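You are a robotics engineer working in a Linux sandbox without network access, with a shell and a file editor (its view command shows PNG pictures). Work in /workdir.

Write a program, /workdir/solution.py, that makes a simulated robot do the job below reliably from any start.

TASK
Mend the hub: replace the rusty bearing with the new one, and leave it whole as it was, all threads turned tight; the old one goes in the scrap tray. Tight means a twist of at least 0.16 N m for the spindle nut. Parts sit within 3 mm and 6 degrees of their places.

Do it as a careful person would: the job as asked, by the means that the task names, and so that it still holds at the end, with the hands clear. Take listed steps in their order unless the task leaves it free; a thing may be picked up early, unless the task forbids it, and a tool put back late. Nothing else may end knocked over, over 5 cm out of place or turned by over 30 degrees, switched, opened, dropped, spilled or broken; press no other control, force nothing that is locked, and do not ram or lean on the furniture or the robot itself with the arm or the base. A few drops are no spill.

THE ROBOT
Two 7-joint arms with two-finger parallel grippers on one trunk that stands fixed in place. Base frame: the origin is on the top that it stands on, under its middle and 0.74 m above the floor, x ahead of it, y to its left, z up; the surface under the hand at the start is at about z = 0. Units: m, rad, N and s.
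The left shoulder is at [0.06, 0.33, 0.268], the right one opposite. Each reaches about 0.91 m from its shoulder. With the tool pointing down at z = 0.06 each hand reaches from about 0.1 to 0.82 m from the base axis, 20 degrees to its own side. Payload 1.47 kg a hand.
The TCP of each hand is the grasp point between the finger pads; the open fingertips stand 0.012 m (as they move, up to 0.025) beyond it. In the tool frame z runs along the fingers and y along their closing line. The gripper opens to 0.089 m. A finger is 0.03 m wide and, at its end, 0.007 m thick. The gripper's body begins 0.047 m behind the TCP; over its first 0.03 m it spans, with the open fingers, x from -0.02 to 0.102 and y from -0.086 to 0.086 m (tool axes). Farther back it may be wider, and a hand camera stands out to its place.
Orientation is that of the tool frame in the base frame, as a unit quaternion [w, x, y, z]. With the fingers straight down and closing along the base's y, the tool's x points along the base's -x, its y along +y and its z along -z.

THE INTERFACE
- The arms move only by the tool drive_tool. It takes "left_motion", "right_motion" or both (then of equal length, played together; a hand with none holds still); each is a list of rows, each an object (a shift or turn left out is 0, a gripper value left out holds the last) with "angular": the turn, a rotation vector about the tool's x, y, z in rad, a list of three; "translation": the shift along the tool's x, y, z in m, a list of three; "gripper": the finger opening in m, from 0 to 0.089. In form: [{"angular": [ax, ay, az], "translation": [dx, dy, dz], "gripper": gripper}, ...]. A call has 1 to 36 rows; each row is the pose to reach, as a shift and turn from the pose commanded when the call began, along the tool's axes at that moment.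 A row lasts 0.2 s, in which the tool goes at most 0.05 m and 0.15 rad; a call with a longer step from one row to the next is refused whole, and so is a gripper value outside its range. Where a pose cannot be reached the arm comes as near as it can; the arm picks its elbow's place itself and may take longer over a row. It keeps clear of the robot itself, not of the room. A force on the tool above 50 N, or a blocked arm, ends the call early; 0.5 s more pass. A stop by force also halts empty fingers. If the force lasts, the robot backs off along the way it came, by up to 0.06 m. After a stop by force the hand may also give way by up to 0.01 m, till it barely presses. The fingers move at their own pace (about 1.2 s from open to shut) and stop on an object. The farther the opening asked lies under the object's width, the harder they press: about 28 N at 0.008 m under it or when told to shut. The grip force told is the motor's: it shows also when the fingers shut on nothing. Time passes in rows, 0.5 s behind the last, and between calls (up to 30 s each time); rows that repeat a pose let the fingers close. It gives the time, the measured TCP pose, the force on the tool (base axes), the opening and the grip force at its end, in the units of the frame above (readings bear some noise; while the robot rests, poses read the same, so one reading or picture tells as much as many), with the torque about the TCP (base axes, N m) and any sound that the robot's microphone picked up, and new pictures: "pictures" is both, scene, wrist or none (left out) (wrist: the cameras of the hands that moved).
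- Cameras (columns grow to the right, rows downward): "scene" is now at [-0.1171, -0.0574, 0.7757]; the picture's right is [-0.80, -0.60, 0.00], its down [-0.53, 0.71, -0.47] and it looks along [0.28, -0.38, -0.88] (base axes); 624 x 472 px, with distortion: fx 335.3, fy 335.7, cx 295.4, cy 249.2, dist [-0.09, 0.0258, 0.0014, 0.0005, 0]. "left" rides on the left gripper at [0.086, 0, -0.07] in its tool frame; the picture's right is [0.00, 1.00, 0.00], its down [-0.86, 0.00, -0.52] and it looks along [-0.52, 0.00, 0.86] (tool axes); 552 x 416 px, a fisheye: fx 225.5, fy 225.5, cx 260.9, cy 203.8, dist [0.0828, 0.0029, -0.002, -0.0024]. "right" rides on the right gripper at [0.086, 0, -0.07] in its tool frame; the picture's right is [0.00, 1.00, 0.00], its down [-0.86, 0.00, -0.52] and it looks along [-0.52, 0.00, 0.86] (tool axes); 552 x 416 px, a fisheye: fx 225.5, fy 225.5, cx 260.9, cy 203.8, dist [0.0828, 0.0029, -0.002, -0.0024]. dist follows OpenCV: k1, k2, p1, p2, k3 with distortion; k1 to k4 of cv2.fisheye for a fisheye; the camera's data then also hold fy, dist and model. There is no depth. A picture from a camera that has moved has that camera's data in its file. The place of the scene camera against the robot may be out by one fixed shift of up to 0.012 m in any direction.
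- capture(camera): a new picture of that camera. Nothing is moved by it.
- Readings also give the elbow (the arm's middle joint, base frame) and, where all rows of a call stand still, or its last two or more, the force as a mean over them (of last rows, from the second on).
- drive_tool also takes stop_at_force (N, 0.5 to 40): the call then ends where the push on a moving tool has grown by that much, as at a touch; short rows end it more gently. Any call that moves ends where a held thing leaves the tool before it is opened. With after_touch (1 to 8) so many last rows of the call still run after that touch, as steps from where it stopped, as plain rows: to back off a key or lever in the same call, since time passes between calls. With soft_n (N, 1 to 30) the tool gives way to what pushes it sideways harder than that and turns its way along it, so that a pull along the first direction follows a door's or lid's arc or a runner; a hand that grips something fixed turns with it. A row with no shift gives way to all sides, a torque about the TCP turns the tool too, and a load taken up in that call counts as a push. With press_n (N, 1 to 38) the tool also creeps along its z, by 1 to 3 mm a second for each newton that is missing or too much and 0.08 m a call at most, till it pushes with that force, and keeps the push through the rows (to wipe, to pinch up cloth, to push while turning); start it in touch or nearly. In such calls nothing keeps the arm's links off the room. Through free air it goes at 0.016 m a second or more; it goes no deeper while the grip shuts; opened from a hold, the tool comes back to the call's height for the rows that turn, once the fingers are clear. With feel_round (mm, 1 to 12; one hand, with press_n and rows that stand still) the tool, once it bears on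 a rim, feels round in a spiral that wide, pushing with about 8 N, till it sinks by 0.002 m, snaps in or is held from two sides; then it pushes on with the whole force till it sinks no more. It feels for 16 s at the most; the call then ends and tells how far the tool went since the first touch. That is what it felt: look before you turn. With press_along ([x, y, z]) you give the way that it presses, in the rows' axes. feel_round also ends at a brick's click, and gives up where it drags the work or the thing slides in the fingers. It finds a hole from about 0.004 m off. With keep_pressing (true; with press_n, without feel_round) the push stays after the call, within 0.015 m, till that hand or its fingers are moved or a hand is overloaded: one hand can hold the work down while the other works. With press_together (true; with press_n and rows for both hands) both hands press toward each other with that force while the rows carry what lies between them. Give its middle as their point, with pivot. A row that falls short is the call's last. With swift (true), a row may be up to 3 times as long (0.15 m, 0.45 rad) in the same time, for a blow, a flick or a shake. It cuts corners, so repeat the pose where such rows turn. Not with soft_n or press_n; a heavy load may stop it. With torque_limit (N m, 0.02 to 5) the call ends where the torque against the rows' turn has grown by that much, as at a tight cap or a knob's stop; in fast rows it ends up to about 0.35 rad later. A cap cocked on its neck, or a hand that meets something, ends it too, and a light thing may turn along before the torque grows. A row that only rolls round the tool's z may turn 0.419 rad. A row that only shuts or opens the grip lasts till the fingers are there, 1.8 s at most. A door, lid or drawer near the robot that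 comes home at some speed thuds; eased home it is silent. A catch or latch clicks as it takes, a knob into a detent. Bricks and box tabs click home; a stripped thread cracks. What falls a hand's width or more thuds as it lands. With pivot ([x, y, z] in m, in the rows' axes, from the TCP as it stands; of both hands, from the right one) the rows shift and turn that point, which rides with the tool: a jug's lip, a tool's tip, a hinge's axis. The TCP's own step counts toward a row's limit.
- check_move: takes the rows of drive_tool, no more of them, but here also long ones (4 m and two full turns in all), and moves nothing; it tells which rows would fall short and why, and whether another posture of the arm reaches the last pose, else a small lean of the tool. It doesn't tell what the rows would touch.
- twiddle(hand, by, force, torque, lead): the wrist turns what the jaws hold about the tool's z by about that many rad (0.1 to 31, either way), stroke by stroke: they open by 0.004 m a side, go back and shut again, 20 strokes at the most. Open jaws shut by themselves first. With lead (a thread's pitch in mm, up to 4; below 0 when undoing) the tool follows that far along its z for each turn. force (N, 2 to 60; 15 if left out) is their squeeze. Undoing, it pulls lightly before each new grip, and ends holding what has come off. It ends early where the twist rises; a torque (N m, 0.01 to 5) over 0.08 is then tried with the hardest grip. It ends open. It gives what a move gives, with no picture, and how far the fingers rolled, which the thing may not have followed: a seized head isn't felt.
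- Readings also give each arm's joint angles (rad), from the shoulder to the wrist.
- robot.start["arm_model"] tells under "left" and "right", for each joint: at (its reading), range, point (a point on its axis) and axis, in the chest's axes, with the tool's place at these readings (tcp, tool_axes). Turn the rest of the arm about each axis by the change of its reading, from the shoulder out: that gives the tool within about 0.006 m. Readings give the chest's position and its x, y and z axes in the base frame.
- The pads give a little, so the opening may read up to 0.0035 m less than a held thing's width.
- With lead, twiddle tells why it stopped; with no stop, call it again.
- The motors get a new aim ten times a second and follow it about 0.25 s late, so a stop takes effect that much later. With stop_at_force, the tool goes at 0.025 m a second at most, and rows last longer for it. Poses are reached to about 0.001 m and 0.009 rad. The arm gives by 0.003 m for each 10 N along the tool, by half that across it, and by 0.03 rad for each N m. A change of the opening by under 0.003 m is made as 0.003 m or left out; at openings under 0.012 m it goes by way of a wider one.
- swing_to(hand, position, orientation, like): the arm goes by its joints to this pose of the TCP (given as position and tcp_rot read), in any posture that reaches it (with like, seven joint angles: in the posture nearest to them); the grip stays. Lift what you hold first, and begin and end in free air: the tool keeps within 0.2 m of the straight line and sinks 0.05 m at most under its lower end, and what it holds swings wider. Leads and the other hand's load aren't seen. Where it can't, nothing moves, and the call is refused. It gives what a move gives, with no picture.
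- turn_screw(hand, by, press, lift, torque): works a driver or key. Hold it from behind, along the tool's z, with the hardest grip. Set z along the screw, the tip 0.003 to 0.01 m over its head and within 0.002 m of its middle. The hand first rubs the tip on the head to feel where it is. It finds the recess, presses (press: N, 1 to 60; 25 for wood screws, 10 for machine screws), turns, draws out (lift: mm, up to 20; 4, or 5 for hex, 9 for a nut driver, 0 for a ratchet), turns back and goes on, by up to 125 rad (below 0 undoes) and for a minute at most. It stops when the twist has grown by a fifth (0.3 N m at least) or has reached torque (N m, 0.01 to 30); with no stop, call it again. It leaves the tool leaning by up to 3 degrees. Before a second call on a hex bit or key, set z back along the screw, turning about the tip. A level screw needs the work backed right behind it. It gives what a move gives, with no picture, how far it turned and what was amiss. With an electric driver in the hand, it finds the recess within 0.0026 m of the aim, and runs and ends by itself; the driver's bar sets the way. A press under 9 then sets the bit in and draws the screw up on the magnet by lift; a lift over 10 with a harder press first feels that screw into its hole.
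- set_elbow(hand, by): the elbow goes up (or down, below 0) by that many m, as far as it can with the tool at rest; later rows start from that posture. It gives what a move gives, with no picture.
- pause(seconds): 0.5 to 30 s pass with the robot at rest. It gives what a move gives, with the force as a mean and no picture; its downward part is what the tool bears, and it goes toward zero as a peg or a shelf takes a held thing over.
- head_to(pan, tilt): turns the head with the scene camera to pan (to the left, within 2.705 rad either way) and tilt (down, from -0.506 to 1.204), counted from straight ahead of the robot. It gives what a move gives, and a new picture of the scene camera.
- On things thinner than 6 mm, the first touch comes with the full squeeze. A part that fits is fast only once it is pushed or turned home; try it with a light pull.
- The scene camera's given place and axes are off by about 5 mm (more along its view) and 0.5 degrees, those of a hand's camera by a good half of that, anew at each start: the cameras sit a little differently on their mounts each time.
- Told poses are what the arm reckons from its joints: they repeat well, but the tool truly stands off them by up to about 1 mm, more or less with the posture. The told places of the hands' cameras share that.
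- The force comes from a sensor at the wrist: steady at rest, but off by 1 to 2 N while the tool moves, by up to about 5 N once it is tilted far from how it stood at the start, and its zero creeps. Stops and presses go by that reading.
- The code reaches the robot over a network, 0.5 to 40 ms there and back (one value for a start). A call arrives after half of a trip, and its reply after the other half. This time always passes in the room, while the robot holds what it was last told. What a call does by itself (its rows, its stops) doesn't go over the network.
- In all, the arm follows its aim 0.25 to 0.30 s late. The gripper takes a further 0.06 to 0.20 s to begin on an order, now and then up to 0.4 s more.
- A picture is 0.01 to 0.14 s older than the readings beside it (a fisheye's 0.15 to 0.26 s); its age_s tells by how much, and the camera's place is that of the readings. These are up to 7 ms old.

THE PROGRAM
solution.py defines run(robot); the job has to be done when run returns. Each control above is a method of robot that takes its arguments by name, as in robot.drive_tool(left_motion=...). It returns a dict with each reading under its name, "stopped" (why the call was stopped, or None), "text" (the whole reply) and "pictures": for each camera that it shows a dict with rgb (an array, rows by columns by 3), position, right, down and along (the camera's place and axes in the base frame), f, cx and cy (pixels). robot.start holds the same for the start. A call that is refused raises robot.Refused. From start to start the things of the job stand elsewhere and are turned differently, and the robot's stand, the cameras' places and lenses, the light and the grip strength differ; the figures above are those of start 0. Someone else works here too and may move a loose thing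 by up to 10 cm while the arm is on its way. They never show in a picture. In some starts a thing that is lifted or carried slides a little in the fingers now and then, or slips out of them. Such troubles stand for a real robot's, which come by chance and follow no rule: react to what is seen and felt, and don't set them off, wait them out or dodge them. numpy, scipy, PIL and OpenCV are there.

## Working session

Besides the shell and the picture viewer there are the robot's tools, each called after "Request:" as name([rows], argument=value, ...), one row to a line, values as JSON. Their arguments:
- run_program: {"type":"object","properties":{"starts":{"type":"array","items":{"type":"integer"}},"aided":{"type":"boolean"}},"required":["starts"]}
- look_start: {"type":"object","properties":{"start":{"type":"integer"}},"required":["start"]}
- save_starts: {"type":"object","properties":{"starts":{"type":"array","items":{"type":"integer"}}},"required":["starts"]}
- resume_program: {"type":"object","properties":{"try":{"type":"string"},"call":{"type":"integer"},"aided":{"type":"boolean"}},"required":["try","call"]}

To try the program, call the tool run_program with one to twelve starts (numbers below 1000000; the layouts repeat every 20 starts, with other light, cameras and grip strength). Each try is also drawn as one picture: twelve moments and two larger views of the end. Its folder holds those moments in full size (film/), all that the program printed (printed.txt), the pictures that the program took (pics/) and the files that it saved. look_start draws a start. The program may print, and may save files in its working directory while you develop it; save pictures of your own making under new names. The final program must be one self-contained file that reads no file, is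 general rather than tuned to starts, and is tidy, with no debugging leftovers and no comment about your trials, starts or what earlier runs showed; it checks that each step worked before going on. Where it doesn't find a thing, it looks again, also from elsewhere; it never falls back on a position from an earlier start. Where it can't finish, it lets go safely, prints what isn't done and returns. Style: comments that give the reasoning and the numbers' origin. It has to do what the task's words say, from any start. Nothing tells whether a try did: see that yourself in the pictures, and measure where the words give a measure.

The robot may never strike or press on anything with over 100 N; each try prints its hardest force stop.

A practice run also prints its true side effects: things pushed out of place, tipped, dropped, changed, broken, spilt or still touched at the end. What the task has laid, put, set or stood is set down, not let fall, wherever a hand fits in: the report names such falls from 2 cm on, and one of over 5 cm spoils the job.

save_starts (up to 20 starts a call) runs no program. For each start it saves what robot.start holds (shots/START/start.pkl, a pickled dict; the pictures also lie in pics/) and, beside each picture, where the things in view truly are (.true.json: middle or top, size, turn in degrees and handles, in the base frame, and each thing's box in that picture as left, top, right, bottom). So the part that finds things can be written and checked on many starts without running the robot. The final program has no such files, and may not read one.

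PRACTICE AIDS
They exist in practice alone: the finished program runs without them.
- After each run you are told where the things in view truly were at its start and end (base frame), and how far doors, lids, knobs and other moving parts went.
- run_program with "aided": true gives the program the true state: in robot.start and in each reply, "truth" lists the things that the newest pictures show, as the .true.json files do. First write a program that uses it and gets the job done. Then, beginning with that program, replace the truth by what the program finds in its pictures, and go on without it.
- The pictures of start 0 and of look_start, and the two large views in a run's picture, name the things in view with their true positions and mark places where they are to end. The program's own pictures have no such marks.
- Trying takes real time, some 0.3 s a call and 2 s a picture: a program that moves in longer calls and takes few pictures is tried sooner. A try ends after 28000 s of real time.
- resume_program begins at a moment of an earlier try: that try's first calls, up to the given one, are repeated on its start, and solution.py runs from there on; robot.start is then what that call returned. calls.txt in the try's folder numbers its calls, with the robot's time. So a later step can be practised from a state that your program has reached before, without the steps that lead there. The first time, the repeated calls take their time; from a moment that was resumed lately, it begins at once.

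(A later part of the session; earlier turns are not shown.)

```bash
cd /workdir; cat src/b_motion.py
```

```text
# ---------------------------------------------------------------------------------------------
# What is known of the bench
# ---------------------------------------------------------------------------------------------

# Gaps that the arms keep: about twice the error of what is known of each obstacle.
GAP_PART, GAP_LEAFLET, GAP_TRUNK = 0.004, 0.014, 0.010
GAP_ARM = 0.024     # the controller keeps two links 0.024 to 0.033 m apart, as these spheres measure it
GAP_JOINT = 0.2     # nearer to a joint's limit the arm swings its elbow about
STRETCHED = 0.35    # the elbow's angle when the arm is at its longest
AMPLE = 0.02        # more room than this beyond those gaps makes a move no better


def beyond(first, second):
    """Distance from a solid, given the signed distances from two square sets of its faces."""
    return np.hypot(np.maximum(first, 0), np.maximum(second, 0)) + np.minimum(np.maximum(first, second), 0)


def sphere_gap(centres, radii, others):
    """The least gap between each posture's spheres and some fixed spheres."""
    square = (centres ** 2).sum(-1)[..., None] - 2 * centres @ others[:, :3].T + (others[:, :3] ** 2).sum(-1)
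    return ((np.sqrt(np.maximum(square, 0)) - others[:, 3]).min(-1) - radii).min(-1)


def square_gap(points, xy, turn):
    """How far points lie from a square's middle, measured square to its sides."""
    return np.abs(turned(points[..., :2] - xy, -turn)).max(-1)


class Bench:
    def __init__(self):
        self.normals = self.edges = None    # the bench top is where normals @ xy < edges
        self.fence = None                   # how far the arms may go along each normal
        self.hub = self.plate = None        # xy of the spindle, and the turn of its plate
        self.tray = self.leaflet = None     # x, y and turn; the leaflet's is of its front edge
        self.fitted = [RUSTY, *reversed(STACK)]
        self.loose = {}                     # part: xy
        self.spin = {}                      # part: a heading that suits the jaws

    def inside(self, xy):
        return (self.edges - xy @ self.normals.T).min(-1)

    def leaflet_gap(self, points):
        back, along = np.moveaxis(turned(points[..., :2] - self.leaflet[:2], -self.leaflet[2]), -1, 0)
        z, prop = points[..., 2], LEAFLET_DEPTH - LEAFLET_LEAN
        sheet = (z * LEAFLET_LEAN - back * LEAFLET_TOP) / np.hypot(LEAFLET_LEAN, LEAFLET_TOP)
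        rear = (z * prop + (back - LEAFLET_DEPTH) * LEAFLET_TOP) / np.hypot(prop, LEAFLET_TOP)
        return beyond(np.abs(along) - LEAFLET_HALF, np.maximum(np.maximum(sheet, rear), z - LEAFLET_TOP))

    def gap(self, points, skip=()):
        """How far points are from the things on the bench, less the gaps to be kept."""
        xy, z = points[..., :2], points[..., 2]
        gap = self.leaflet_gap(points) - GAP_LEAFLET
        posts = [(at, p.radius, p.height + TRAY_FLOOR) for p, at in self.loose.items() if p not in skip]
        if self.hub is not None and 'hub' not in skip:
            posts += [(self.hub, 0.016, SPINDLE_TOP)] + [(self.hub, p.radius, p.seat + p.height) for p in self.fitted]
            gap = np.minimum(gap, beyond(square_gap(xy, self.hub, self.plate) - PLATE_HALF, z - PLATE_TOP) - GAP_PART)
        for at, radius, top in posts:
            gap = np.minimum(gap, beyond(norm(xy - at) - radius, z - top) - GAP_PART)
        if self.tray is not None:
            wall = np.abs(square_gap(xy, self.tray[:2], self.tray[2]) - (TRAY_HALF - 0.0035)) - 0.0035
            gap = np.minimum(gap, beyond(wall, z - TRAY_TOP) - GAP_PART)
        return gap

    def room(self, centres, radii, skip=()):
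        """How much room each posture's spheres have."""
        gap = np.minimum(self.gap(centres, skip), (self.fence - centres[..., :2] @ self.normals.T).min(-1))
        # The bench top is only a limit: fingers do touch it.
        return np.where(centres[..., 2] - radii < -0.004, -1.0, gap - radii).min(-1)

    def floor_gap(self, xy, skip=()):
        """How far places on the bench top are from its edges and from all that stands on it."""
        points = np.concatenate([xy, np.zeros(xy.shape[:-1] + (1,))], -1)
        gaps = [self.gap(points, skip), self.inside(xy) - 0.01, norm(xy[..., None, :] - FEET).min(-1) - FOOT_RADIUS]
        if self.tray is not None:
            gaps.append(square_gap(xy, self.tray[:2], self.tray[2]) - TRAY_HALF)
        return np.minimum.reduce(gaps)


# ---------------------------------------------------------------------------------------------
# Moving an arm
# ---------------------------------------------------------------------------------------------

ROW_SHIFT, ROW_TURN, CALL_ROWS = 0.04, 0.14, 36     # a little under drive_tool's limits


class Dropped(Trouble):
    def __init__(self, part):
        super().__init__(f'the {part.name} slipped from the fingers')
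        self.part = part


class Arm:
    def __init__(self, robot, name, bench):
        self.robot, self.name, self.bench = robot, name, bench
        self.chain = Chain(robot.start['arm_model'][name], np.array(robot.start['chest position']))
        self.other = None       # the other arm
        self.grip = None        # what the hand holds
        self.rests = None       # postures in which it is out of the other's way, best first
        self.shyness = GAP_ARM  # grows when the controller turns out to want more
        self.read(robot.start)
        self.aim = self.tcp, self.axes      # the commanded pose, which rows count from

    # ----- readings -----

    def read(self, reply):
        def value(key):
            return np.array(reply[f'{self.name}_{key}'])
        self.tcp, self.q = value('position'), value('joint angles')
        self.axes = Rotation.from_quat(np.roll(value('tcp_rot'), -1)).as_matrix()
        self.force, self.torque, self.width = value('force'), value('torque'), float(value('grip_width'))
        self.heard = ' '.join(line for line in reply['text'].splitlines() if line.startswith('heard'))

    @property
    def pose(self):
        return pose_of(self.tcp, self.axes)

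    def body(self, q=None):
        """The whole arm as [x, y, z, radius] spheres."""
        centres, radii = self.chain.spheres(self.q if q is None else q, hand_spheres(self.width))
        return np.c_[centres, radii]

    # ----- planning -----

    def room(self, q, opening=None, grip=None, skip=(), others=None):
        """The room that postures leave, up to AMPLE. Below zero they must not be taken."""
        others = self.other.body() if others is None else others
        hand = hand_spheres(self.width if opening is None else opening)
        centres, radii = self.chain.spheres(q, hand if grip is None else np.r_[hand, grip.spheres()])
        link = np.r_[self.chain.link_of, np.full(len(radii) - len(self.chain.link_of), 7)]
        moving, inner, outer = link >= 2, link <= 2, link >= 5
        room = self.bench.room(centres[..., moving, :], radii[moving], skip)
        trunk, other = (sphere_gap(centres[..., moving, :], radii[moving], fixed) for fixed in (TRUNK, others))
        own = norm(centres[..., outer, None, :] - centres[..., None, inner, :]) - radii[outer, None] - radii[inner]
        joints = np.minimum(np.minimum(q - self.chain.low, self.chain.high - q).min(-1), q[..., 3] - STRETCHED) - GAP_JOINT
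        terms = [room, trunk - GAP_TRUNK, (np.minimum(other, own.min((-1, -2))) - self.shyness) * 0.6, joints * 0.06]
        self.terms = terms
        return np.minimum(np.minimum.reduce(terms), AMPLE)

    def rate(self, poses, rise, **how):
        """The room for the hand at each pose and straight above it up to rise, with the other arm at rest."""
        q, miss = self.chain.posture(lifted(poses[..., None, :], np.linspace(0, rise, 2 + int(rise / 0.045))))
        room = self.room(q, others=self.other.body(self.other.rests[0]), **how)
        return np.where(miss < 0.0005, room, -1.0).min(-1)

    def best(self, poses, rise, near=None, **how):
        """The three roomiest of some poses; of equal ones those nearest to a heading, or to the present one."""
        room = self.rate(poses, rise, **how)
        order = np.argsort(0.001 * np.abs(wrap(poses[:, 3] - (self.pose[3] if near is None else near))) - room)[:3]
        if room[order[0]] < 0:
            raise Trouble(f'the {self.name} hand has no room at {poses[0, :2].round(3)}')
        return poses[order[room[order] >= max(0, room[order[0]] - 0.006)]]

    def routes(self, goals, height):
        """Ways to each goal: up to a height, across (straight or in a bow) and down."""
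        start, goals = self.pose, goals.copy()
        # Turn the way that keeps the last joint from its limit.
        swept = wrap(bearing_of(goals[:, :2] - self.chain.base) - bearing_of(start[:2] - self.chain.base))
        rolled = self.chain.side * (self.q[6] - self.chain.posture(goals)[0][:, 6])
        goals[:, 3] += 2 * np.pi * np.round((start[3] + swept + rolled - goals[:, 3]) / (2 * np.pi))
        far = np.abs(goals - start).max(0)
        along = np.linspace(0, 1, 3 + int(max(np.hypot(*far[:2]) / 0.018, far[3:].max() / 0.12)))[:, None]
        routes, index = [], []
        for bow in (0, 0.2, -0.2, 0.45, -0.45) if np.hypot(*far[:2]) > 0.08 else (0,):
            for i, goal in enumerate(goals):
                across = start + along * (goal - start)
                across[:, :2] += bow * np.sin(np.pi * along) * turned(goal[:2] - start[:2], np.pi / 2)
                across[:, 2] = max(height, goal[2])
                routes.append(np.r_[np.linspace(start, across[0], 5)[:-1], across, np.linspace(across[-1], goal, 5)[1:]])
                index.append(i)
        return np.array(routes), np.array(index)

    def follow(self, routes):
        """The postures that the arm will take along routes from where it is, and whether it can follow."""
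        q, postures, follows = np.tile(self.q, (len(routes), 1)), [], True
        for step in routes.swapaxes(0, 1):
            before, (q, miss) = q, self.chain.solve(q, step, 3)
            follows &= (miss < 0.001) & (np.abs(q - before).max(-1) < 0.6)
            postures.append(q)
        return np.stack(postures, 1), follows

    def plan(self, goals, depth, opening, skip):
        """The lowest roomy route to one of the goals that ends near the plain posture and lets the hand
        sink by depth. Gives the route and the goal's index, or None."""
        wide = self.width if self.grip or opening is None else max(self.width, opening)
        cramped = min(0.0, float(self.room(self.q, wide, self.grip)))
        sinking = np.linspace(0, depth, 2 + int(depth / 0.03))[:, None] * [0, 0, -1, 0, 0]
        plain, low = self.chain.posture(goals)[0], goals[:, 2].min()
        best, best_score = None, -0.001
        for height in [low] + [z for z in (0.10, 0.14, 0.19, 0.25, 0.33) if z > low + 0.015]:
            routes, index = self.routes(goals, height)
            steps = routes.shape[1]
            q, follows = self.follow(np.concatenate([routes, routes[:, -1:] + sinking], 1))
            follows &= np.abs(q[:, steps] - plain[index]).max(-1) < 0.5
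            room = np.c_[self.room(q[:, :steps], wide, self.grip), self.room(q[:, steps:], opening, self.grip, skip)]
            room[:, :4] -= cramped      # the hand has to get out of wherever it is
            score = np.where(follows, room[:, 2:].min(1), -1) - 1e-4 * np.arange(len(routes))
            i = score.argmax()
            if score[i] > best_score + (0.003 if best else 0):
                best, best_score = (routes[i], index[i]), score[i]
            if best_score > 0.5 * AMPLE:
                break
        return best

    def swing_plan(self, goals):
        """The postures to swing through to one of some goal postures, the first ones preferred.
        This is the shortest clear path among postures above both ends and all around the base."""
        ends = [self.pose] + [pose_of(*self.chain.tool_at(q)[:2]) for q in goals[:3]]
        poses = [lifted(end, rise) for end in ends for rise in (0.0, 0.05, 0.11, 0.2)]
        poses += [[*(self.chain.base + reach * unit(toward)), z, toward + roll, 0] for toward in np.arange(-2.8, 3, 0.4)
                  for reach, z in ((0.3, 0.25), (0.48, 0.22), (0.36, 0.44)) for roll in (0, 1.6, -1.6)]
        between, miss = self.chain.posture(np.array(poses))
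        nodes = np.r_[[self.q], goals, between[(miss < 0.0005) & (self.room(between, grip=self.grip) > 0)]]
        cramped = np.minimum(0, self.room(nodes, grip=self.grip))
        lengths = 0.5 + norm((nodes[:, None] - nodes) * [1, 1, 1, 0.7, 0.4, 0.4, 0.2])
        checked = np.zeros(lengths.shape, bool)
        for _ in range(400):
            cost, before = dijkstra(lengths, indices=0, return_predecessors=True)
            path = [1 + np.argmin(cost[1:1 + len(goals)] + 0.5 * np.arange(len(goals)))]
            if np.isinf(cost[path[0]]):
                break
            while path[0]:
                path.insert(0, before[path[0]])
            legs = [(a, b) for a, b in zip(path, path[1:]) if not checked[a, b]]
            if not legs:
                return nodes[path[1:]], path[-1] - 1
            for a, b in legs:
                share = np.linspace(0, 1, 4 + int(lengths[a, b] / 0.06))
                room = self.room(nodes[a] + share[:, None] * (nodes[b] - nodes[a]), grip=self.grip)
                checked[a, b] = checked[b, a] = True
                if (room < np.interp(share, [0, 0.3, 0.7, 1], [cramped[a], 0, 0, cramped[b]]) - 0.001).any():
                    lengths[a, b] = lengths[b, a] = np.inf
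        raise Trouble(f'the {self.name} arm finds no clear way')

    # ----- driving -----

    def take_in(self, reply, aim):
        """Read the reply to a move toward an aim, and raise what went wrong. Gives why the move was stopped."""
        self.read(reply)
        stopped, short = reply['stopped'] or '', 'out of reach' in reply['text']
        self.aim = (self.tcp, self.axes) if stopped or short else aim
        if self.grip and (self.width < self.grip.part.width - 0.007 or 'left the tool' in stopped):
            part, self.grip = self.grip.part, None
            raise Dropped(part)
        if short:
            self.shyness += 0.003 * ('would meet' in reply['text'])
            raise Trouble(f'the {self.name} arm fell short of its aim')
        if stopped and 'asked' not in stopped and 'left the tool' not in stopped:
            raise Trouble(f'the {self.name} arm was {stopped}')
        return stopped

    def drive(self, poses, **options):
        """Play one row for each (tcp, axes) or (tcp, axes, opening). True if a touch or a twist ended it."""
        for first in range(0, len(poses), CALL_ROWS):
            chunk, (origin, frame) = poses[first:first + CALL_ROWS], self.aim
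            rows = [dict(translation=((pose[0] - origin) @ frame).tolist(), angular=rotvec(frame.T @ pose[1]).tolist(),
                         **({'gripper': float(pose[2])} if len(pose) > 2 else {})) for pose in chunk]
            stopped = self.take_in(self.robot.drive_tool(**{f'{self.name}_motion': rows}, **options), chunk[-1][:2])
            # 'A held thing left the tool' is also said when bare fingertips come off what they pressed on.
            if 'asked' in stopped or (stopped and self.line_to(*chunk[-1][:2], **options)):
                return True
        return False

    def line_to(self, tcp, axes, step=ROW_SHIFT, turn=ROW_TURN, hold=0, **options):
        origin, frame = self.aim
        vector = rotvec(frame.T @ axes)
        count = max(1, int(np.ceil(max(norm(tcp - origin) / step, norm(vector) / turn))))
        poses = [(origin + (tcp - origin) * t, frame @ rotation(vector * t)) for t in np.arange(1, count + 1) / count]
        return self.drive(poses + poses[-1:] * hold, **options)

    def line(self, pose, **options):
        """Go straight to a pose."""
        return self.line_to(pose[:3], hand_axes(pose[3], pose[4]), **options)

    def jaws(self, opening):
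        self.drive([(*self.aim, opening)])

    def close(self, grip):
        """Close the jaws with their full force, and check that they are on the part."""
        self.jaws(grip.part.width - 0.012)
        # The pads' give takes up to 3.5 mm off the reading.
        if not -0.0035 < self.width - grip.part.width < 0.0015:
            width = self.width
            self.jaws(grip.opening)
            raise Trouble(f'the jaws closed to {width:.4f} m, which is not the {grip.part.name}')
        self.grip = grip

    def release(self):
        opening, self.grip = self.grip.opening, None
        self.jaws(opening)

    def travel(self, goals, depth=0.0, opening=None, skip=()):
        """Go clear of everything to one of the goals, from which the hand must be able to sink by depth
        with that opening. Gives the goal that it went to."""
        plan = self.plan(goals, depth, opening, skip)
        if plan is None:
            postures, index = self.swing_plan(self.chain.posture(goals)[0])
            self.swing(postures)
            plan = goals[[index] * 9], index
        route, index = plan
        # Equal rows along each leg, and one more at its end so that the corner is not cut.
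        poses, pace = [], 0.7 if self.grip else 1.0
        for leg in route[:5], route[4:-4], route[-5:]:
            steps = np.diff(leg, axis=0)
            time = np.r_[0, np.cumsum(np.maximum(norm(steps[:, :3]) / ROW_SHIFT, norm(steps[:, 3:]) / ROW_TURN))] / pace
            if time[-1] > 0.05:
                at = np.r_[np.linspace(0, time[-1], 1 + int(np.ceil(time[-1])))[1:], time[-1]]
                poses += list(np.stack([np.interp(at, time, column) for column in leg.T], -1))
        jaws = () if opening is None or self.grip else (opening,)
        self.drive([(p[:3], hand_axes(p[3], p[4]), *jaws) for p in poses or route[-1:]])
        return goals[index]

    def swing(self, postures):
        """Go through postures by the joints, in pieces short enough for the tool to stay near a straight line."""
        for goal in postures:
            pieces = 1 + int(np.abs((goal - self.q) * [1, 1, 1, 1, 0.5, 0.5, 0.3]).max() / 1.0)
            for q in np.linspace(self.q, goal, pieces + 1)[1:]:
                tcp, axes, _ = self.chain.tool_at(q)
                quaternion = np.roll(Rotation.from_matrix(axes).as_quat(), 1)
                try:
                    reply = self.robot.swing_to(hand=self.name, position=tcp.tolist(), orientation=quaternion.tolist(),
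                                                like=q.tolist())
                except self.robot.Refused as refusal:
                    raise Trouble(f'the {self.name} arm cannot swing: {refusal}')
                self.take_in(reply, (tcp, axes))

    def choose_rests(self, busy):
        """Rank folded postures with the hand high up by how clear they keep of the other arm's way to
        the places 'busy'. The upper arm stands upright, so joints 1 and 3 can turn the bulge of the
        shoulder one way and the forearm another."""
        shoulder, forearm = (a.ravel() for a in np.meshgrid(np.arange(-2.7, 2.8, 0.3), np.arange(-2.7, 1.0, 0.3)))
        q = np.tile([0.0, 0, 0, 0.95, 0, np.pi - 0.95, 0], (len(shoulder), 1))
        q[:, 0], q[:, 2] = shoulder, forearm - shoulder
        q = q[self.room(q, others=self.other.body()[:4]) > 0.005]
        if not len(q):
            raise Trouble(f'the {self.name} arm has no place to rest')
        centres, radii = self.chain.spheres(q, hand_spheres(self.width))
        way = np.linspace(self.other.chain.base, busy, 6).reshape(-1, 2)
        gap = norm(centres[:, :, None, :2] - way).min(-1) - radii
        cost = np.exp(-gap / 0.07)[:, 6:].sum(1) + 0.01 * np.abs(q - self.q)[:, [0, 2]].sum(1)
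        self.rests = q[np.argsort(cost)[:12]]

    def rest(self):
        """Get out of the other arm's way."""
        if np.abs(self.rests[0] - self.q).max() > 0.1:
            self.swing(self.swing_plan(self.rests)[0])

    # ----- working along the vertical -----

    def touch(self, pose, rise, step=0.002, force=2.5):
        """Go slowly to a pose lifted by rise. True if something was touched on the way."""
        return self.line(lifted(pose, rise), step=step, stop_at_force=force)

    def strain(self, pose, way, zero):
        """Push down (way 1) or pull up (way -1) along the vertical of a pose, by 4 N more at each step,
        and yield the force after each. A loaded arm also sags sideways and tips, which would jam a close
        fit: that much is asked for the other way, and the hand gives way to what side force is left."""
        give, xy, z = self.chain.give(self.q), pose[:2], self.aim[0][2]
        while True:
            load = self.force - zero
            ahead = load[2] + 2.5 * way if abs(load[2]) > 1.5 else 0.0
            xy = np.clip(xy + 0.0001 * load[:2], pose[:2] - 0.003, pose[:2] + 0.003)
            z -= 4.0 * way * give[2]
            self.drive([(np.r_[xy - give[:2] * ahead, z], rotation(-give[3:] * ahead) @ hand_axes(pose[3], pose[4]))] * 2)
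            yield way * (self.force[2] - zero[2])

    def wring(self, pose, push, angle, spiral=0.0):
        """Turn the held part to and fro about its upright axis, under a light push. While it turns, friction
        acts along the turn, so a ring that would wedge under a straight push sinks. A spiral adds a circle
        of that radius, to find a hole."""
        axes = hand_axes(pose[3], pose[4])
        lever = axes @ self.grip.foot
        foot = np.r_[pose[:2], self.tcp[2] - push * self.chain.give(self.q)[2]] + lever
        poses = []
        for phase in np.arange(1, 9) * np.pi / 4:
            turn = rotation(UP * angle * np.sin(phase))
            poses.append((foot + np.r_[unit(phase), 0] * spiral * (phase < 6) - turn @ lever, turn @ axes))
        self.drive(poses)

    def ease(self, pose):
        """Take the load off after strain(), staying where the hand has got to."""
        self.line(np.r_[self.tcp, pose[3:]], step=0.01)
```

```bash
cd /workdir; cat src/e_job.py
```

```text
# ---------------------------------------------------------------------------------------------
# The job
# ---------------------------------------------------------------------------------------------

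LOOK_HEIGHT = 0.085     # of the fingertips for a look at a loose part: above the tallest one
HOVER = 0.008           # of a part's foot above the spindle's end
FORCE_LIMIT = 40.0      # push fits take up to 35 N; the robot stops at 50 N
TWIST = 0.26            # the 0.16 N m asked for, and enough more to cover the sensor's noise and creep
# Where to try a part next when it catches on an edge of the spindle.
RETRIES = np.r_[np.zeros((2, 2)), ring(0.0013, 0, 4)[:, :2], turned(ring(0.0025, 0, 6)[:, :2], 0.4)]


class Job:
    def __init__(self, robot):
        self.bench = Bench()
        self.arms = [Arm(robot, name, self.bench) for name in ('left', 'right')]
        self.arms[0].other, self.arms[1].other = self.arms[::-1]
        self.eyes = Eyes(robot, self.arms, self.bench)
        self.worker = self.active = None    # the arm that works on the hub, and the one now in use
        self.home = self.sweep = None       # the worker's heading over the hub, and its stroke on the nut
        self.studs = None                   # a heading between the wheel studs as they stood at first
        self.kept = {}                      # part: the spot kept free for it
        self.lanes = np.zeros((0, 4))       # spheres kept free for a leaning hand
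        self.scrapped = False

    # ----- choosing arms, grips and places -----

    def use(self, arm):
        if arm is not self.active:
            arm.other.rest()
            self.active = arm
        return arm

    def choose_worker(self):
        """The arm with the most room at the hub, and the middle and length of its strokes on the nut."""
        bench, choices = self.bench, []
        for arm in self.arms:
            arm.choose_rests(np.array([bench.hub, bench.tray[:2], *bench.loose.values()]))
        for arm in self.arms:
            away = bench.hub - arm.chain.base
            body = self.room_at_hub(arm, grip_on(BODY), BODY.headings(bench.plate)).max()
            nut = self.room_at_hub(arm, grip_on(NUT), HEADINGS)
            for flats in 2, 1:
                # To either side, in steps of 15 degrees: half a stroke, and up to 30 degrees to meet the flats.
                span = 2 * flats + 2
                for heading, room in zip(HEADINGS, np.min([np.roll(nut, k) for k in range(-span, span + 1)], 0)):
                    # Of equal ones: long strokes, the last joint and the reach near their middles.
                    strain = abs(wrap(heading - bearing_of(away))) + 5 * abs(norm(away) - 0.47) - 5 * flats
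                    choices.append((min(room, body) - 0.001 * strain, min(room, body), arm, heading, flats * np.pi / 3))
        _, room, self.worker, self.home, self.sweep = max(choices, key=lambda choice: (choice[1] >= 0, choice[0]))
        if room < 0:
            raise Trouble('neither arm has room to work on the hub')

    def room_at_hub(self, arm, grip, headings):
        poses = grip.pose(self.bench.hub, grip.part.seat, headings)
        return arm.rate(poses, self.clearing(grip.part), opening=grip.opening, skip=('hub',))

    @staticmethod
    def clearing(part):
        """How far a part must rise from its seat to be clear of the hub."""
        return (RETAINER.seat + RETAINER.height if part is CAP else SPINDLE_TOP) + HOVER - part.seat

    def room_on_bench(self, arm, grip, xy, headings=HEADINGS):
        """The room to take or leave a part at places xy, for each heading."""
        xy = np.asarray(xy)[..., None, :]
        poses = grip.pose(xy, self.drop(grip), np.broadcast_to(headings, xy.shape[:-2] + headings.shape))
        return arm.rate(poses, LOOK_HEIGHT - grip.part.tips, opening=grip.opening, skip=(grip.part,))

    @staticmethod
    def drop(grip):
        """How high a held part's foot still is when the fingers meet the bench."""
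        corner = np.array([0.015 * np.sign(grip.lean), 0, tip_reach(grip.part.width)])
        return max(0.0, (hand_axes(0.0, grip.lean) @ (grip.foot - corner))[2])

    def choose_spot(self, part, uses):
        """A free spot near the hub at which each (arm, grip) of 'uses' has room."""
        bench = self.bench
        span = np.arange(-0.7, 0.7, 0.016)
        xy = bench.hub + np.stack(np.meshgrid(span, span), -1).reshape(-1, 2)
        for arm, _ in uses:
            xy = xy[np.abs(norm(xy - arm.chain.base) - 0.48) < 0.3]
        taken = np.r_[self.lanes[:, [0, 1, 3]], np.reshape([(*at, p.radius + 0.01) for p, at in self.kept.items() if p is not part], (-1, 3))]
        gap = np.minimum(bench.floor_gap(xy, skip=(part,)), (norm(xy[:, None] - taken[:, :2]) - taken[:, 2]).min(1, initial=1)) - part.radius
        xy, gap = xy[gap > 0.008], gap[gap > 0.008]
        # Costs are in metres of carrying. Free bench around a part is worth a longer way, and so is room
        # for the arm. Behind the trunk or the leaflet is far, whatever the distance.
        way = np.dstack([np.linspace(bench.hub, xy, 12, axis=1), np.full((len(xy), 12), 0.05)])
        behind = np.minimum(bench.leaflet_gap(way), norm(way[..., :2]) - 0.06).min(1) < 0.02
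        cost = norm(xy - bench.hub) + 4 * np.maximum(0.04 - gap, 0) + 0.6 * behind
        best, best_cost = None, np.inf
        for batch in np.array_split(np.argsort(cost), 1 + len(xy) // 24):
            if not len(batch) or cost[batch[0]] > best_cost - 0.02:
                break
            room = np.full(len(batch), 0.012)
            for arm, grip in uses:
                if (room > 0).any():
                    # The second best heading counts, so that the part may end a little off the spot.
                    rooms = self.room_on_bench(arm, grip, xy[batch[room > 0]], HEADINGS[::2])
                    room[room > 0] = np.minimum(room[room > 0], np.sort(rooms, -1)[:, -2])
            total = np.where(room > 0.001, cost[batch] + 20 * (0.012 - room), np.inf)
            if total.min() < best_cost:
                best, best_cost = xy[batch[total.argmin()]], total.min()
        if best is None:
            raise Trouble(f'there is no free spot for the {part.name}')
        return best

    def ways_to_take(self, part):
        """The arms and grips that have room at a loose part, the best first."""
        ways = []
        for arm in self.arms:
            for lean in (0.0, 0.35, NEW_GRIP.lean):
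                grip = grip_on(part, lean)
                room = self.room_on_bench(arm, grip, self.bench.loose[part], part.headings(self.bench.spin.get(part))).max()
                ways.append((min(room, 0.008) - 0.002 * bool(lean) - 0.002 * (arm is not self.worker), room, arm, grip))
        return [(arm, grip) for _, room, arm, grip in sorted(ways, key=lambda way: -way[0]) if room >= 0]

    def keep_room(self):
        """Before the bench fills up, keep free what the exchange of the bearings and the hub body need."""
        bench, arm = self.bench, self.worker
        fitted, bench.fitted = bench.fitted, []
        try:
            self.keep_lane(NEW_GRIP, bench.hub, NEW.seat, self.room_at_hub(arm, NEW_GRIP, HEADINGS))
            room = self.room_on_bench(arm, NEW_GRIP, bench.loose[NEW])
            self.keep_lane(NEW_GRIP, bench.loose[NEW], 0.0, room)
            uses = [(arm.other, grip_on(RUSTY))] * (not self.tray_poses(arm, RUSTY_GRIP)[1].max() > 0)
            if room.max() < 0.002:
                uses += self.ways_to_take(NEW)[:1]
            if uses:
                spot = self.kept[NEW] = self.choose_spot(NEW, [(arm, NEW_GRIP)] + uses)
                self.keep_lane(NEW_GRIP, spot, 0.0, self.room_on_bench(arm, NEW_GRIP, spot))
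        finally:
            bench.fitted = fitted
        self.kept[BODY] = self.choose_spot(BODY, [(arm, grip_on(BODY))])

    def keep_lane(self, grip, xy, foot_z, rooms):
        pose = grip.pose(xy, foot_z, HEADINGS[(rooms + 0.1 * (np.roll(rooms, 1) + np.roll(rooms, -1)).clip(-0.01)).argmax()])
        hand = hand_spheres(grip.opening)
        hand = np.c_[hand[:, :3] @ hand_axes(pose[3], pose[4]).T + pose[:3], hand[:, 3]]
        self.lanes = np.r_[self.lanes, hand[hand[:, 2] - hand[:, 3] < BODY.height + 0.01]]

    # ----- on the bench -----

    def pick(self, arm, grip):
        """Take a loose part. It is looked for first, as someone may have moved it."""
        part, bench = grip.part, self.bench
        rise = LOOK_HEIGHT - part.tips
        self.use(arm)
        for _ in range(4):
            expected = bench.loose[part]
            poses = arm.best(grip.pose(expected, 0.0, part.headings(bench.spin.get(part))), rise, opening=grip.opening, skip=(part,))
            heading = arm.travel(lifted(poses, rise), depth=rise, opening=grip.opening, skip=(part,))[3]
            self.eyes.locate(arm, part)
            turn = wrap(bench.spin[part] - heading, 2 * np.pi / part.fold) if part.fold else 0.0
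            if norm(bench.loose[part] - expected) < 0.008 and abs(turn) < 0.15:
                break
        else:
            raise Trouble(f'the {part.name} does not stay where it is seen')
        pose = grip.pose(bench.loose[part], 0.0, heading + turn)
        arm.line(lifted(pose, part.height - part.tips + 0.006), hold=1)
        if arm.touch(pose, 0.005, step=0.004, force=3):
            arm.line(lifted(pose, rise))
            raise Trouble(f'the fingers met something beside the {part.name}')
        if part.tips < 0.002:
            # Too thin to trust the told height: feel for the bench. The tips reach farther as they close.
            if arm.touch(pose, -0.008, step=0.001, force=2):
                pose[2] = arm.tcp[2] + part.tips + (tip_reach(part.width) - tip_reach(arm.width)) * np.cos(grip.lean)
        arm.line(pose, step=0.004, hold=1)
        try:
            arm.close(grip)
            del bench.loose[part]
        finally:
            arm.line(lifted(pose, 0.02), step=0.01)

    def fetch(self, arm, grip):
        """Get a loose part into a grip, first moving it if that grip has no room where it lies."""
        part = grip.part
        if self.room_on_bench(arm, grip, self.bench.loose[part], part.headings(self.bench.spin.get(part))).max() < 0.001:
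            ways = self.ways_to_take(part)
            if not ways:
                raise Trouble(f'no hand has room at the {part.name}')
            if ways[0] != (arm, grip):
                self.pick(*ways[0])
                self.park(ways[0][0], then=(arm, grip))
        self.pick(arm, grip)

    def set_down(self, arm, pose):
        """Lower the held part from 15 mm above a pose till it stands, let go and lift the hand off."""
        grip, part = arm.grip, arm.grip.part
        arm.line(lifted(pose, 0.015), step=0.01, hold=1)
        if not arm.touch(pose, -0.008, step=0.0015):
            raise Trouble(f'the {part.name} finds nothing to stand on')
        self.bench.loose[part], self.bench.spin[part] = (arm.tcp + arm.axes @ grip.foot)[:2], pose[3]
        arm.release()
        arm.line(lifted(pose, part.height - part.tips + 0.012), step=0.02)

    def park(self, arm, then=None):
        """Set the held part down on a free spot, where the (arm, grip) 'then' can take it again."""
        grip, part = arm.grip, arm.grip.part
        uses = [(arm, grip)] + [then] * bool(then)
        spot = self.kept.get(NEW if part is RUSTY else part)
        if (spot is None or self.bench.floor_gap(spot) < part.radius
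                or min(self.room_on_bench(*use, spot).max() for use in uses) < 0.002):
            spot = self.choose_spot(NEW if part is RUSTY else part, uses)
        poses = arm.best(grip.pose(spot, self.drop(grip), HEADINGS), LOOK_HEIGHT, opening=grip.opening)
        pose = lifted(arm.travel(lifted(poses, 0.04), depth=0.04, opening=grip.opening), -0.04)
        self.set_down(arm, pose)

    # ----- the scrap tray -----

    def tray_poses(self, arm, grip):
        """Poses that hold a part just over the tray's floor, and their room. A part held upright may also
        go in a little tilted, which shifts the wrist by up to 8 cm when the tray is too near or too far."""
        tray, poses = self.bench.tray, []
        for tilt in (0.0,) if grip.lean else (0.0, 0.16, 0.32):
            tilted = replace(grip, lean=grip.lean + tilt)
            foot_z = TRAY_FLOOR + max(self.drop(tilted), grip.part.radius * np.sin(tilt))
            for shift in (0.0, 0.018) if grip.lean else (0.0,):
                # A leaning hand has its camera low in front, so it may stand off toward that side.
                poses.append(tilted.pose(tray[:2] + shift * unit(HEADINGS + tray[2]), foot_z, HEADINGS + tray[2]))
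        poses = np.concatenate(poses)
        return poses, arm.rate(poses, 0.06, opening=grip.opening, skip=(grip.part,)) - 0.01 * (poses[:, 4] - grip.lean)

    def scrap(self):
        """Bring the rusty bearing from the spindle into the tray, by way of the bench if need be."""
        if RUSTY in self.bench.fitted:
            self.take_off(RUSTY)
        for _ in range(4):
            arm = next((arm for arm in self.arms if arm.grip), None)
            if arm is None or self.tray_poses(arm, arm.grip)[1].max() < 0:
                taker = max(self.arms, key=lambda arm: self.tray_poses(arm, grip_on(RUSTY))[1].max())
                if arm:
                    self.park(arm, then=(taker, grip_on(RUSTY)))
                self.fetch(taker, grip_on(RUSTY))
                arm = taker
            poses, room = self.tray_poses(arm, arm.grip)
            if room.max() < 0:
                raise Trouble('no hand has room in the tray')
            poses = poses[np.argsort(-room)[:3]][np.sort(-room)[:3] <= 0]
            expected = self.bench.tray
            pose = lifted(arm.travel(lifted(poses, 0.09), depth=0.09, opening=arm.grip.opening), -0.09)
            self.eyes.locate_tray(arm)
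            if norm(self.bench.tray[:2] - expected[:2]) < 0.007:
                self.set_down(arm, pose)
                arm.line(lifted(pose, 0.09))
                self.eyes.locate(arm, RUSTY)
                if square_gap(self.bench.loose[RUSTY], self.bench.tray[:2], self.bench.tray[2]) < TRAY_HALF - RUSTY.radius:
                    self.scrapped = True
                    return
        raise Trouble('the rusty bearing is not in the tray')

    # ----- on the spindle -----

    def over_spindle(self, grip, rise):
        """Bring the worker's hand over the hub. Gives the heading that it has there."""
        arm, part = self.use(self.worker), grip.part
        poses = grip.pose(self.bench.hub, part.seat, [self.home] if part is NUT else part.headings(self.studs))
        poses = arm.best(poses, rise, near=self.home, opening=grip.opening, skip=('hub',))
        return arm.travel(lifted(poses, rise), depth=rise, opening=grip.opening, skip=('hub',))[3]

    def take_off(self, part):
        """Take the top part off the spindle, and hold it above."""
        arm, bench = self.worker, self.bench
        grip = RUSTY_GRIP if part is RUSTY else grip_on(part)
        rise = max(self.clearing(part), 0.04)
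        heading = self.over_spindle(grip, rise)
        self.eyes.check_top(arm, part)
        if part is NUT:
            heading += wrap(bench.spin[NUT] - heading + self.sweep / 2, np.pi / 3) - self.sweep / 2
        pose = grip.pose(bench.hub, part.seat, heading)
        arm.line(lifted(pose, rise), hold=1)
        zero = arm.force
        if arm.touch(pose, 0.0, step=0.005, force=4):
            arm.line(lifted(pose, rise))
            raise Trouble(f'the fingers met something beside the {part.name}')
        arm.close(grip)
        if part is NUT:
            pose = self.unscrew(pose, zero)
        self.draw_off(pose, zero)
        bench.fitted.remove(part)

    def draw_off(self, pose, zero):
        arm, part = self.worker, self.worker.grip.part
        weight = 6.5 if part is BODY else 1.0
        for rise, step in (0.012, 0.0015), (self.clearing(part), 0.004):
            while arm.tcp[2] < pose[2] + rise - 0.002 and arm.touch(pose, rise, step, force=weight + 4):
                start = arm.tcp[2]
                for pull in arm.strain(pose, -1, zero):
                    if pull > FORCE_LIMIT:
                        arm.ease(pose)
                        arm.release()
                        raise Trouble(f'the {part.name} is stuck')
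                    if pull < weight + 2 and arm.tcp[2] > start + 0.003:
                        break

    def stroke(self, pose, angle, **options):
        """Turn the held nut from a pose, following its thread. Gives the pose reached and whether the twist stopped it."""
        end = pose + [0, 0, PITCH * angle / (2 * np.pi), angle, 0]
        stopped = self.worker.line(end, hold=1, **options)
        if stopped:
            end = pose + (end - pose) * wrap(self.worker.pose[3] - pose[3]) / angle
        return end, stopped

    def regrip(self, pose, turn):
        """Let go of the nut, turn the hand back and grip again."""
        arm, grip = self.worker, self.worker.grip
        arm.release()
        pose = pose + [0, 0, 0, turn, 0]
        arm.line(pose, hold=1)
        arm.close(grip)
        return pose

    def unscrew(self, pose, zero):
        """Undo the held nut till a light pull lifts it. Gives its seat's pose for the heading reached."""
        arm, seat_z = self.worker, pose[2]
        for turns in np.arange(self.sweep, 7 * 2 * np.pi, self.sweep) / (2 * np.pi):
            pose, blocked = self.stroke(pose, self.sweep, torque_limit=1.0)
            if blocked:
                arm.release()
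                raise Trouble('the nut does not turn')
            # The thread is about four turns long, so pulling is of no use before the third.
            if turns > 2.9:
                arm.line(lifted(pose, 0.003), hold=2)
                if zero[2] - arm.force[2] < 2.5:
                    return np.r_[pose[:2], seat_z, pose[3:]]
                arm.line(pose)
            pose = self.regrip(pose, -self.sweep)
        arm.release()
        raise Trouble('the nut does not come off')

    def put_on(self):
        """Fit the part that the worker holds."""
        arm, bench, part = self.worker, self.bench, self.worker.grip.part
        rise = self.clearing(part)
        heading = self.over_spindle(arm.grip, rise + 0.004)
        if part is NUT:
            heading += self.sweep / 2
        for shift in RETRIES:
            self.eyes.check_grip(arm)
            pose = arm.grip.pose(bench.hub + shift, part.seat, heading)
            arm.line(lifted(pose, rise), hold=1)
            zero = arm.force
            if self.slide_on(pose, zero):
                break
            arm.ease(pose)
            self.draw_off(pose, zero)
        else:
            raise Trouble(f'the {part.name} does not go onto the spindle')
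        if part is NUT:
            self.screw_on(np.r_[pose[:2], arm.tcp[2] - 0.001, pose[3:]], pose[2])
        arm.release()
        bench.fitted.append(part)
        arm.line(np.r_[arm.tcp[:2], pose[2] + max(rise, 0.04), arm.pose[3:]], step=0.015)

    def slide_on(self, pose, zero):
        """Lower the held part as far as it goes in the fingers. True if that is far enough."""
        arm, part = self.worker, self.worker.grip.part
        # The nut comes to rest on its thread, the snap fits on their beads.
        rest = {NUT: 0.007, RETAINER: 0.001, CAP: 0.001}.get(part, 0.0) + 0.0025
        while arm.touch(pose, -0.005):
            above = arm.tcp[2] - pose[2]
            if above < rest:
                return True
            if part in (NUT, RETAINER, CAP) or part.seat + above > SPINDLE_TOP - 0.002:
                return False
            if part is OUTER and part.seat + above < OUTER.seat + OUTER.height:
                return self.push_in(pose, zero)
            stalls = 0
            while stalls < 5:
                before = arm.tcp[2]
                arm.wring(pose, 5.0, 0.12 if arm.grip.lean else 0.2, spiral=0.0005 * stalls)
                if arm.tcp[2] - pose[2] < 0.0008 or (arm.tcp[2] < before - 0.001 and abs(arm.force[2] - zero[2]) < 1):
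                    break
                stalls = stalls + 1 if arm.tcp[2] > before - 0.0004 else 0
            else:
                return arm.tcp[2] - pose[2] < rest
        raise Trouble(f'the {part.name} finds no seat')

    def push_in(self, pose, zero):
        """Push the outer bearing, a sliding fit, as far in as the grip bears. The fingertips do the rest."""
        arm = self.worker
        for push in arm.strain(pose, 1, zero):
            left = arm.tcp[2] - pose[2]
            if left < 0.001 or push > 22:
                arm.ease(pose)
                return left < 0.015

    def screw_on(self, pose, seat_z):
        """Run the held nut down its thread and tighten it."""
        arm = self.worker
        zero = arm.torque[2]
        for _ in np.arange(0, 8 * 2 * np.pi, self.sweep):
            # Slow rows, as the stop comes late and the seat is stiff (1.5 N m / rad).
            end, seated = self.stroke(pose, -self.sweep, turn=0.085, torque_limit=0.12)
            pose = np.r_[end[:2], max(end[2], seat_z), end[3:]]
            if seated or arm.torque[2] - zero > 0.12:
                for _ in range(25):
                    if arm.torque[2] - zero > TWIST:
                        return
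                    pose = pose - [0, 0, 0, 0.02, 0]
                    arm.line(pose, hold=2)
            back = wrap(self.home - pose[3]) + self.sweep / 2
            pose = self.regrip(pose, back - wrap(back, np.pi / 3))
        raise Trouble('the nut does not get tight')

    def press_home(self, part):
        """Press a fitted part down with the ends of the fingers."""
        arm = self.worker
        # At 18 mm the fingers' links stand straight, so the push does not spread them.
        opening = {CAP: 0.0, RETAINER: 0.018, OUTER: 0.028}[part]
        pose = np.array([*self.bench.hub, part.seat + part.height + tip_reach(opening), self.home, 0])
        clear = max(0.012, SPINDLE_TOP + 0.006 - part.seat - part.height)
        arm.line(lifted(pose, clear + 0.015))
        arm.jaws(opening)
        arm.line(lifted(pose, clear), hold=1)
        zero, home = arm.force, False
        if arm.touch(pose, -0.004):
            for push in arm.strain(pose, 1, zero):
                home = arm.tcp[2] - pose[2] < 0.0005 if part is OUTER else 'snap' in arm.heard
                if home or push > FORCE_LIMIT:
                    break
            arm.ease(pose)
        left = arm.tcp[2] - pose[2]
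        arm.line(lifted(pose, clear + 0.015), step=0.015)
        if not home or abs(left) > 0.003:
            raise Trouble(f'the {part.name} is not home')

    # ----- the steps -----

    def prepare(self):
        self.eyes.survey()
        self.choose_worker()
        self.use(self.worker)
        self.eyes.locate_hub(self.worker, self.home)
        self.studs = self.bench.spin[BODY]
        self.keep_room()

    def strip(self, part):
        if part in self.bench.fitted:
            self.take_off(part)
        if self.worker.grip:
            self.park(self.worker)

    def refit(self, part):
        if part not in self.bench.fitted:
            if not self.worker.grip:
                self.fetch(self.worker, NEW_GRIP if part is NEW else grip_on(part))
            self.put_on()
        if part in (OUTER, RETAINER, CAP):
            self.press_home(part)

    def finish(self):
        self.worker.rest()

    def steps(self):
        yield 'find the hub, the new bearing and the tray', self.prepare, ()
        for part in STACK:
            yield f'take off the {part.name}', self.strip, (part,)
        yield 'put the rusty bearing in the tray', self.scrap, ()
        for part in NEW, *reversed(STACK):
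            yield f'fit the {part.name}', self.refit, (part,)
        yield 'take the hands away', self.finish, ()

    def attempt(self, step, arguments):
        for tries_left in range(3, -1, -1):
            try:
                return step(*arguments)
            except Trouble as trouble:
                if not tries_left:
                    raise
                print(f'Trying again: {trouble}.')
                self.recover(trouble)

    def recover(self, trouble):
        """Get the hand out of wherever a step went wrong, and find what it lost."""
        arm, bench = self.active, self.bench
        if arm is None:
            return
        if arm.grip and arm.grip.part in bench.fitted:
            arm.release()
        if isinstance(trouble, Dropped):
            arm.jaws(trouble.part.width + 0.012)
        at_hub = norm(arm.tcp[:2] - bench.hub) < 0.04
        arm.line(np.r_[arm.tcp[:2], max(arm.tcp[2], HUB_LOOK if at_hub else 0.11), arm.pose[3:]], step=0.01)
        if isinstance(trouble, Dropped) and trouble.part not in bench.fitted:
            self.eyes.locate(arm, trouble.part)


def run(robot):
    job = Job(robot)
    steps = list(job.steps())
    for done, (_, step, arguments) in enumerate(steps):
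        try:
            job.attempt(step, arguments)
        except (Trouble, robot.Refused) as trouble:
            print(f'Giving up: {trouble}. Not done: ' + '; '.join(name for name, *_ in steps[done:]) + '.')
            return
    print('The hub is mended.')
```

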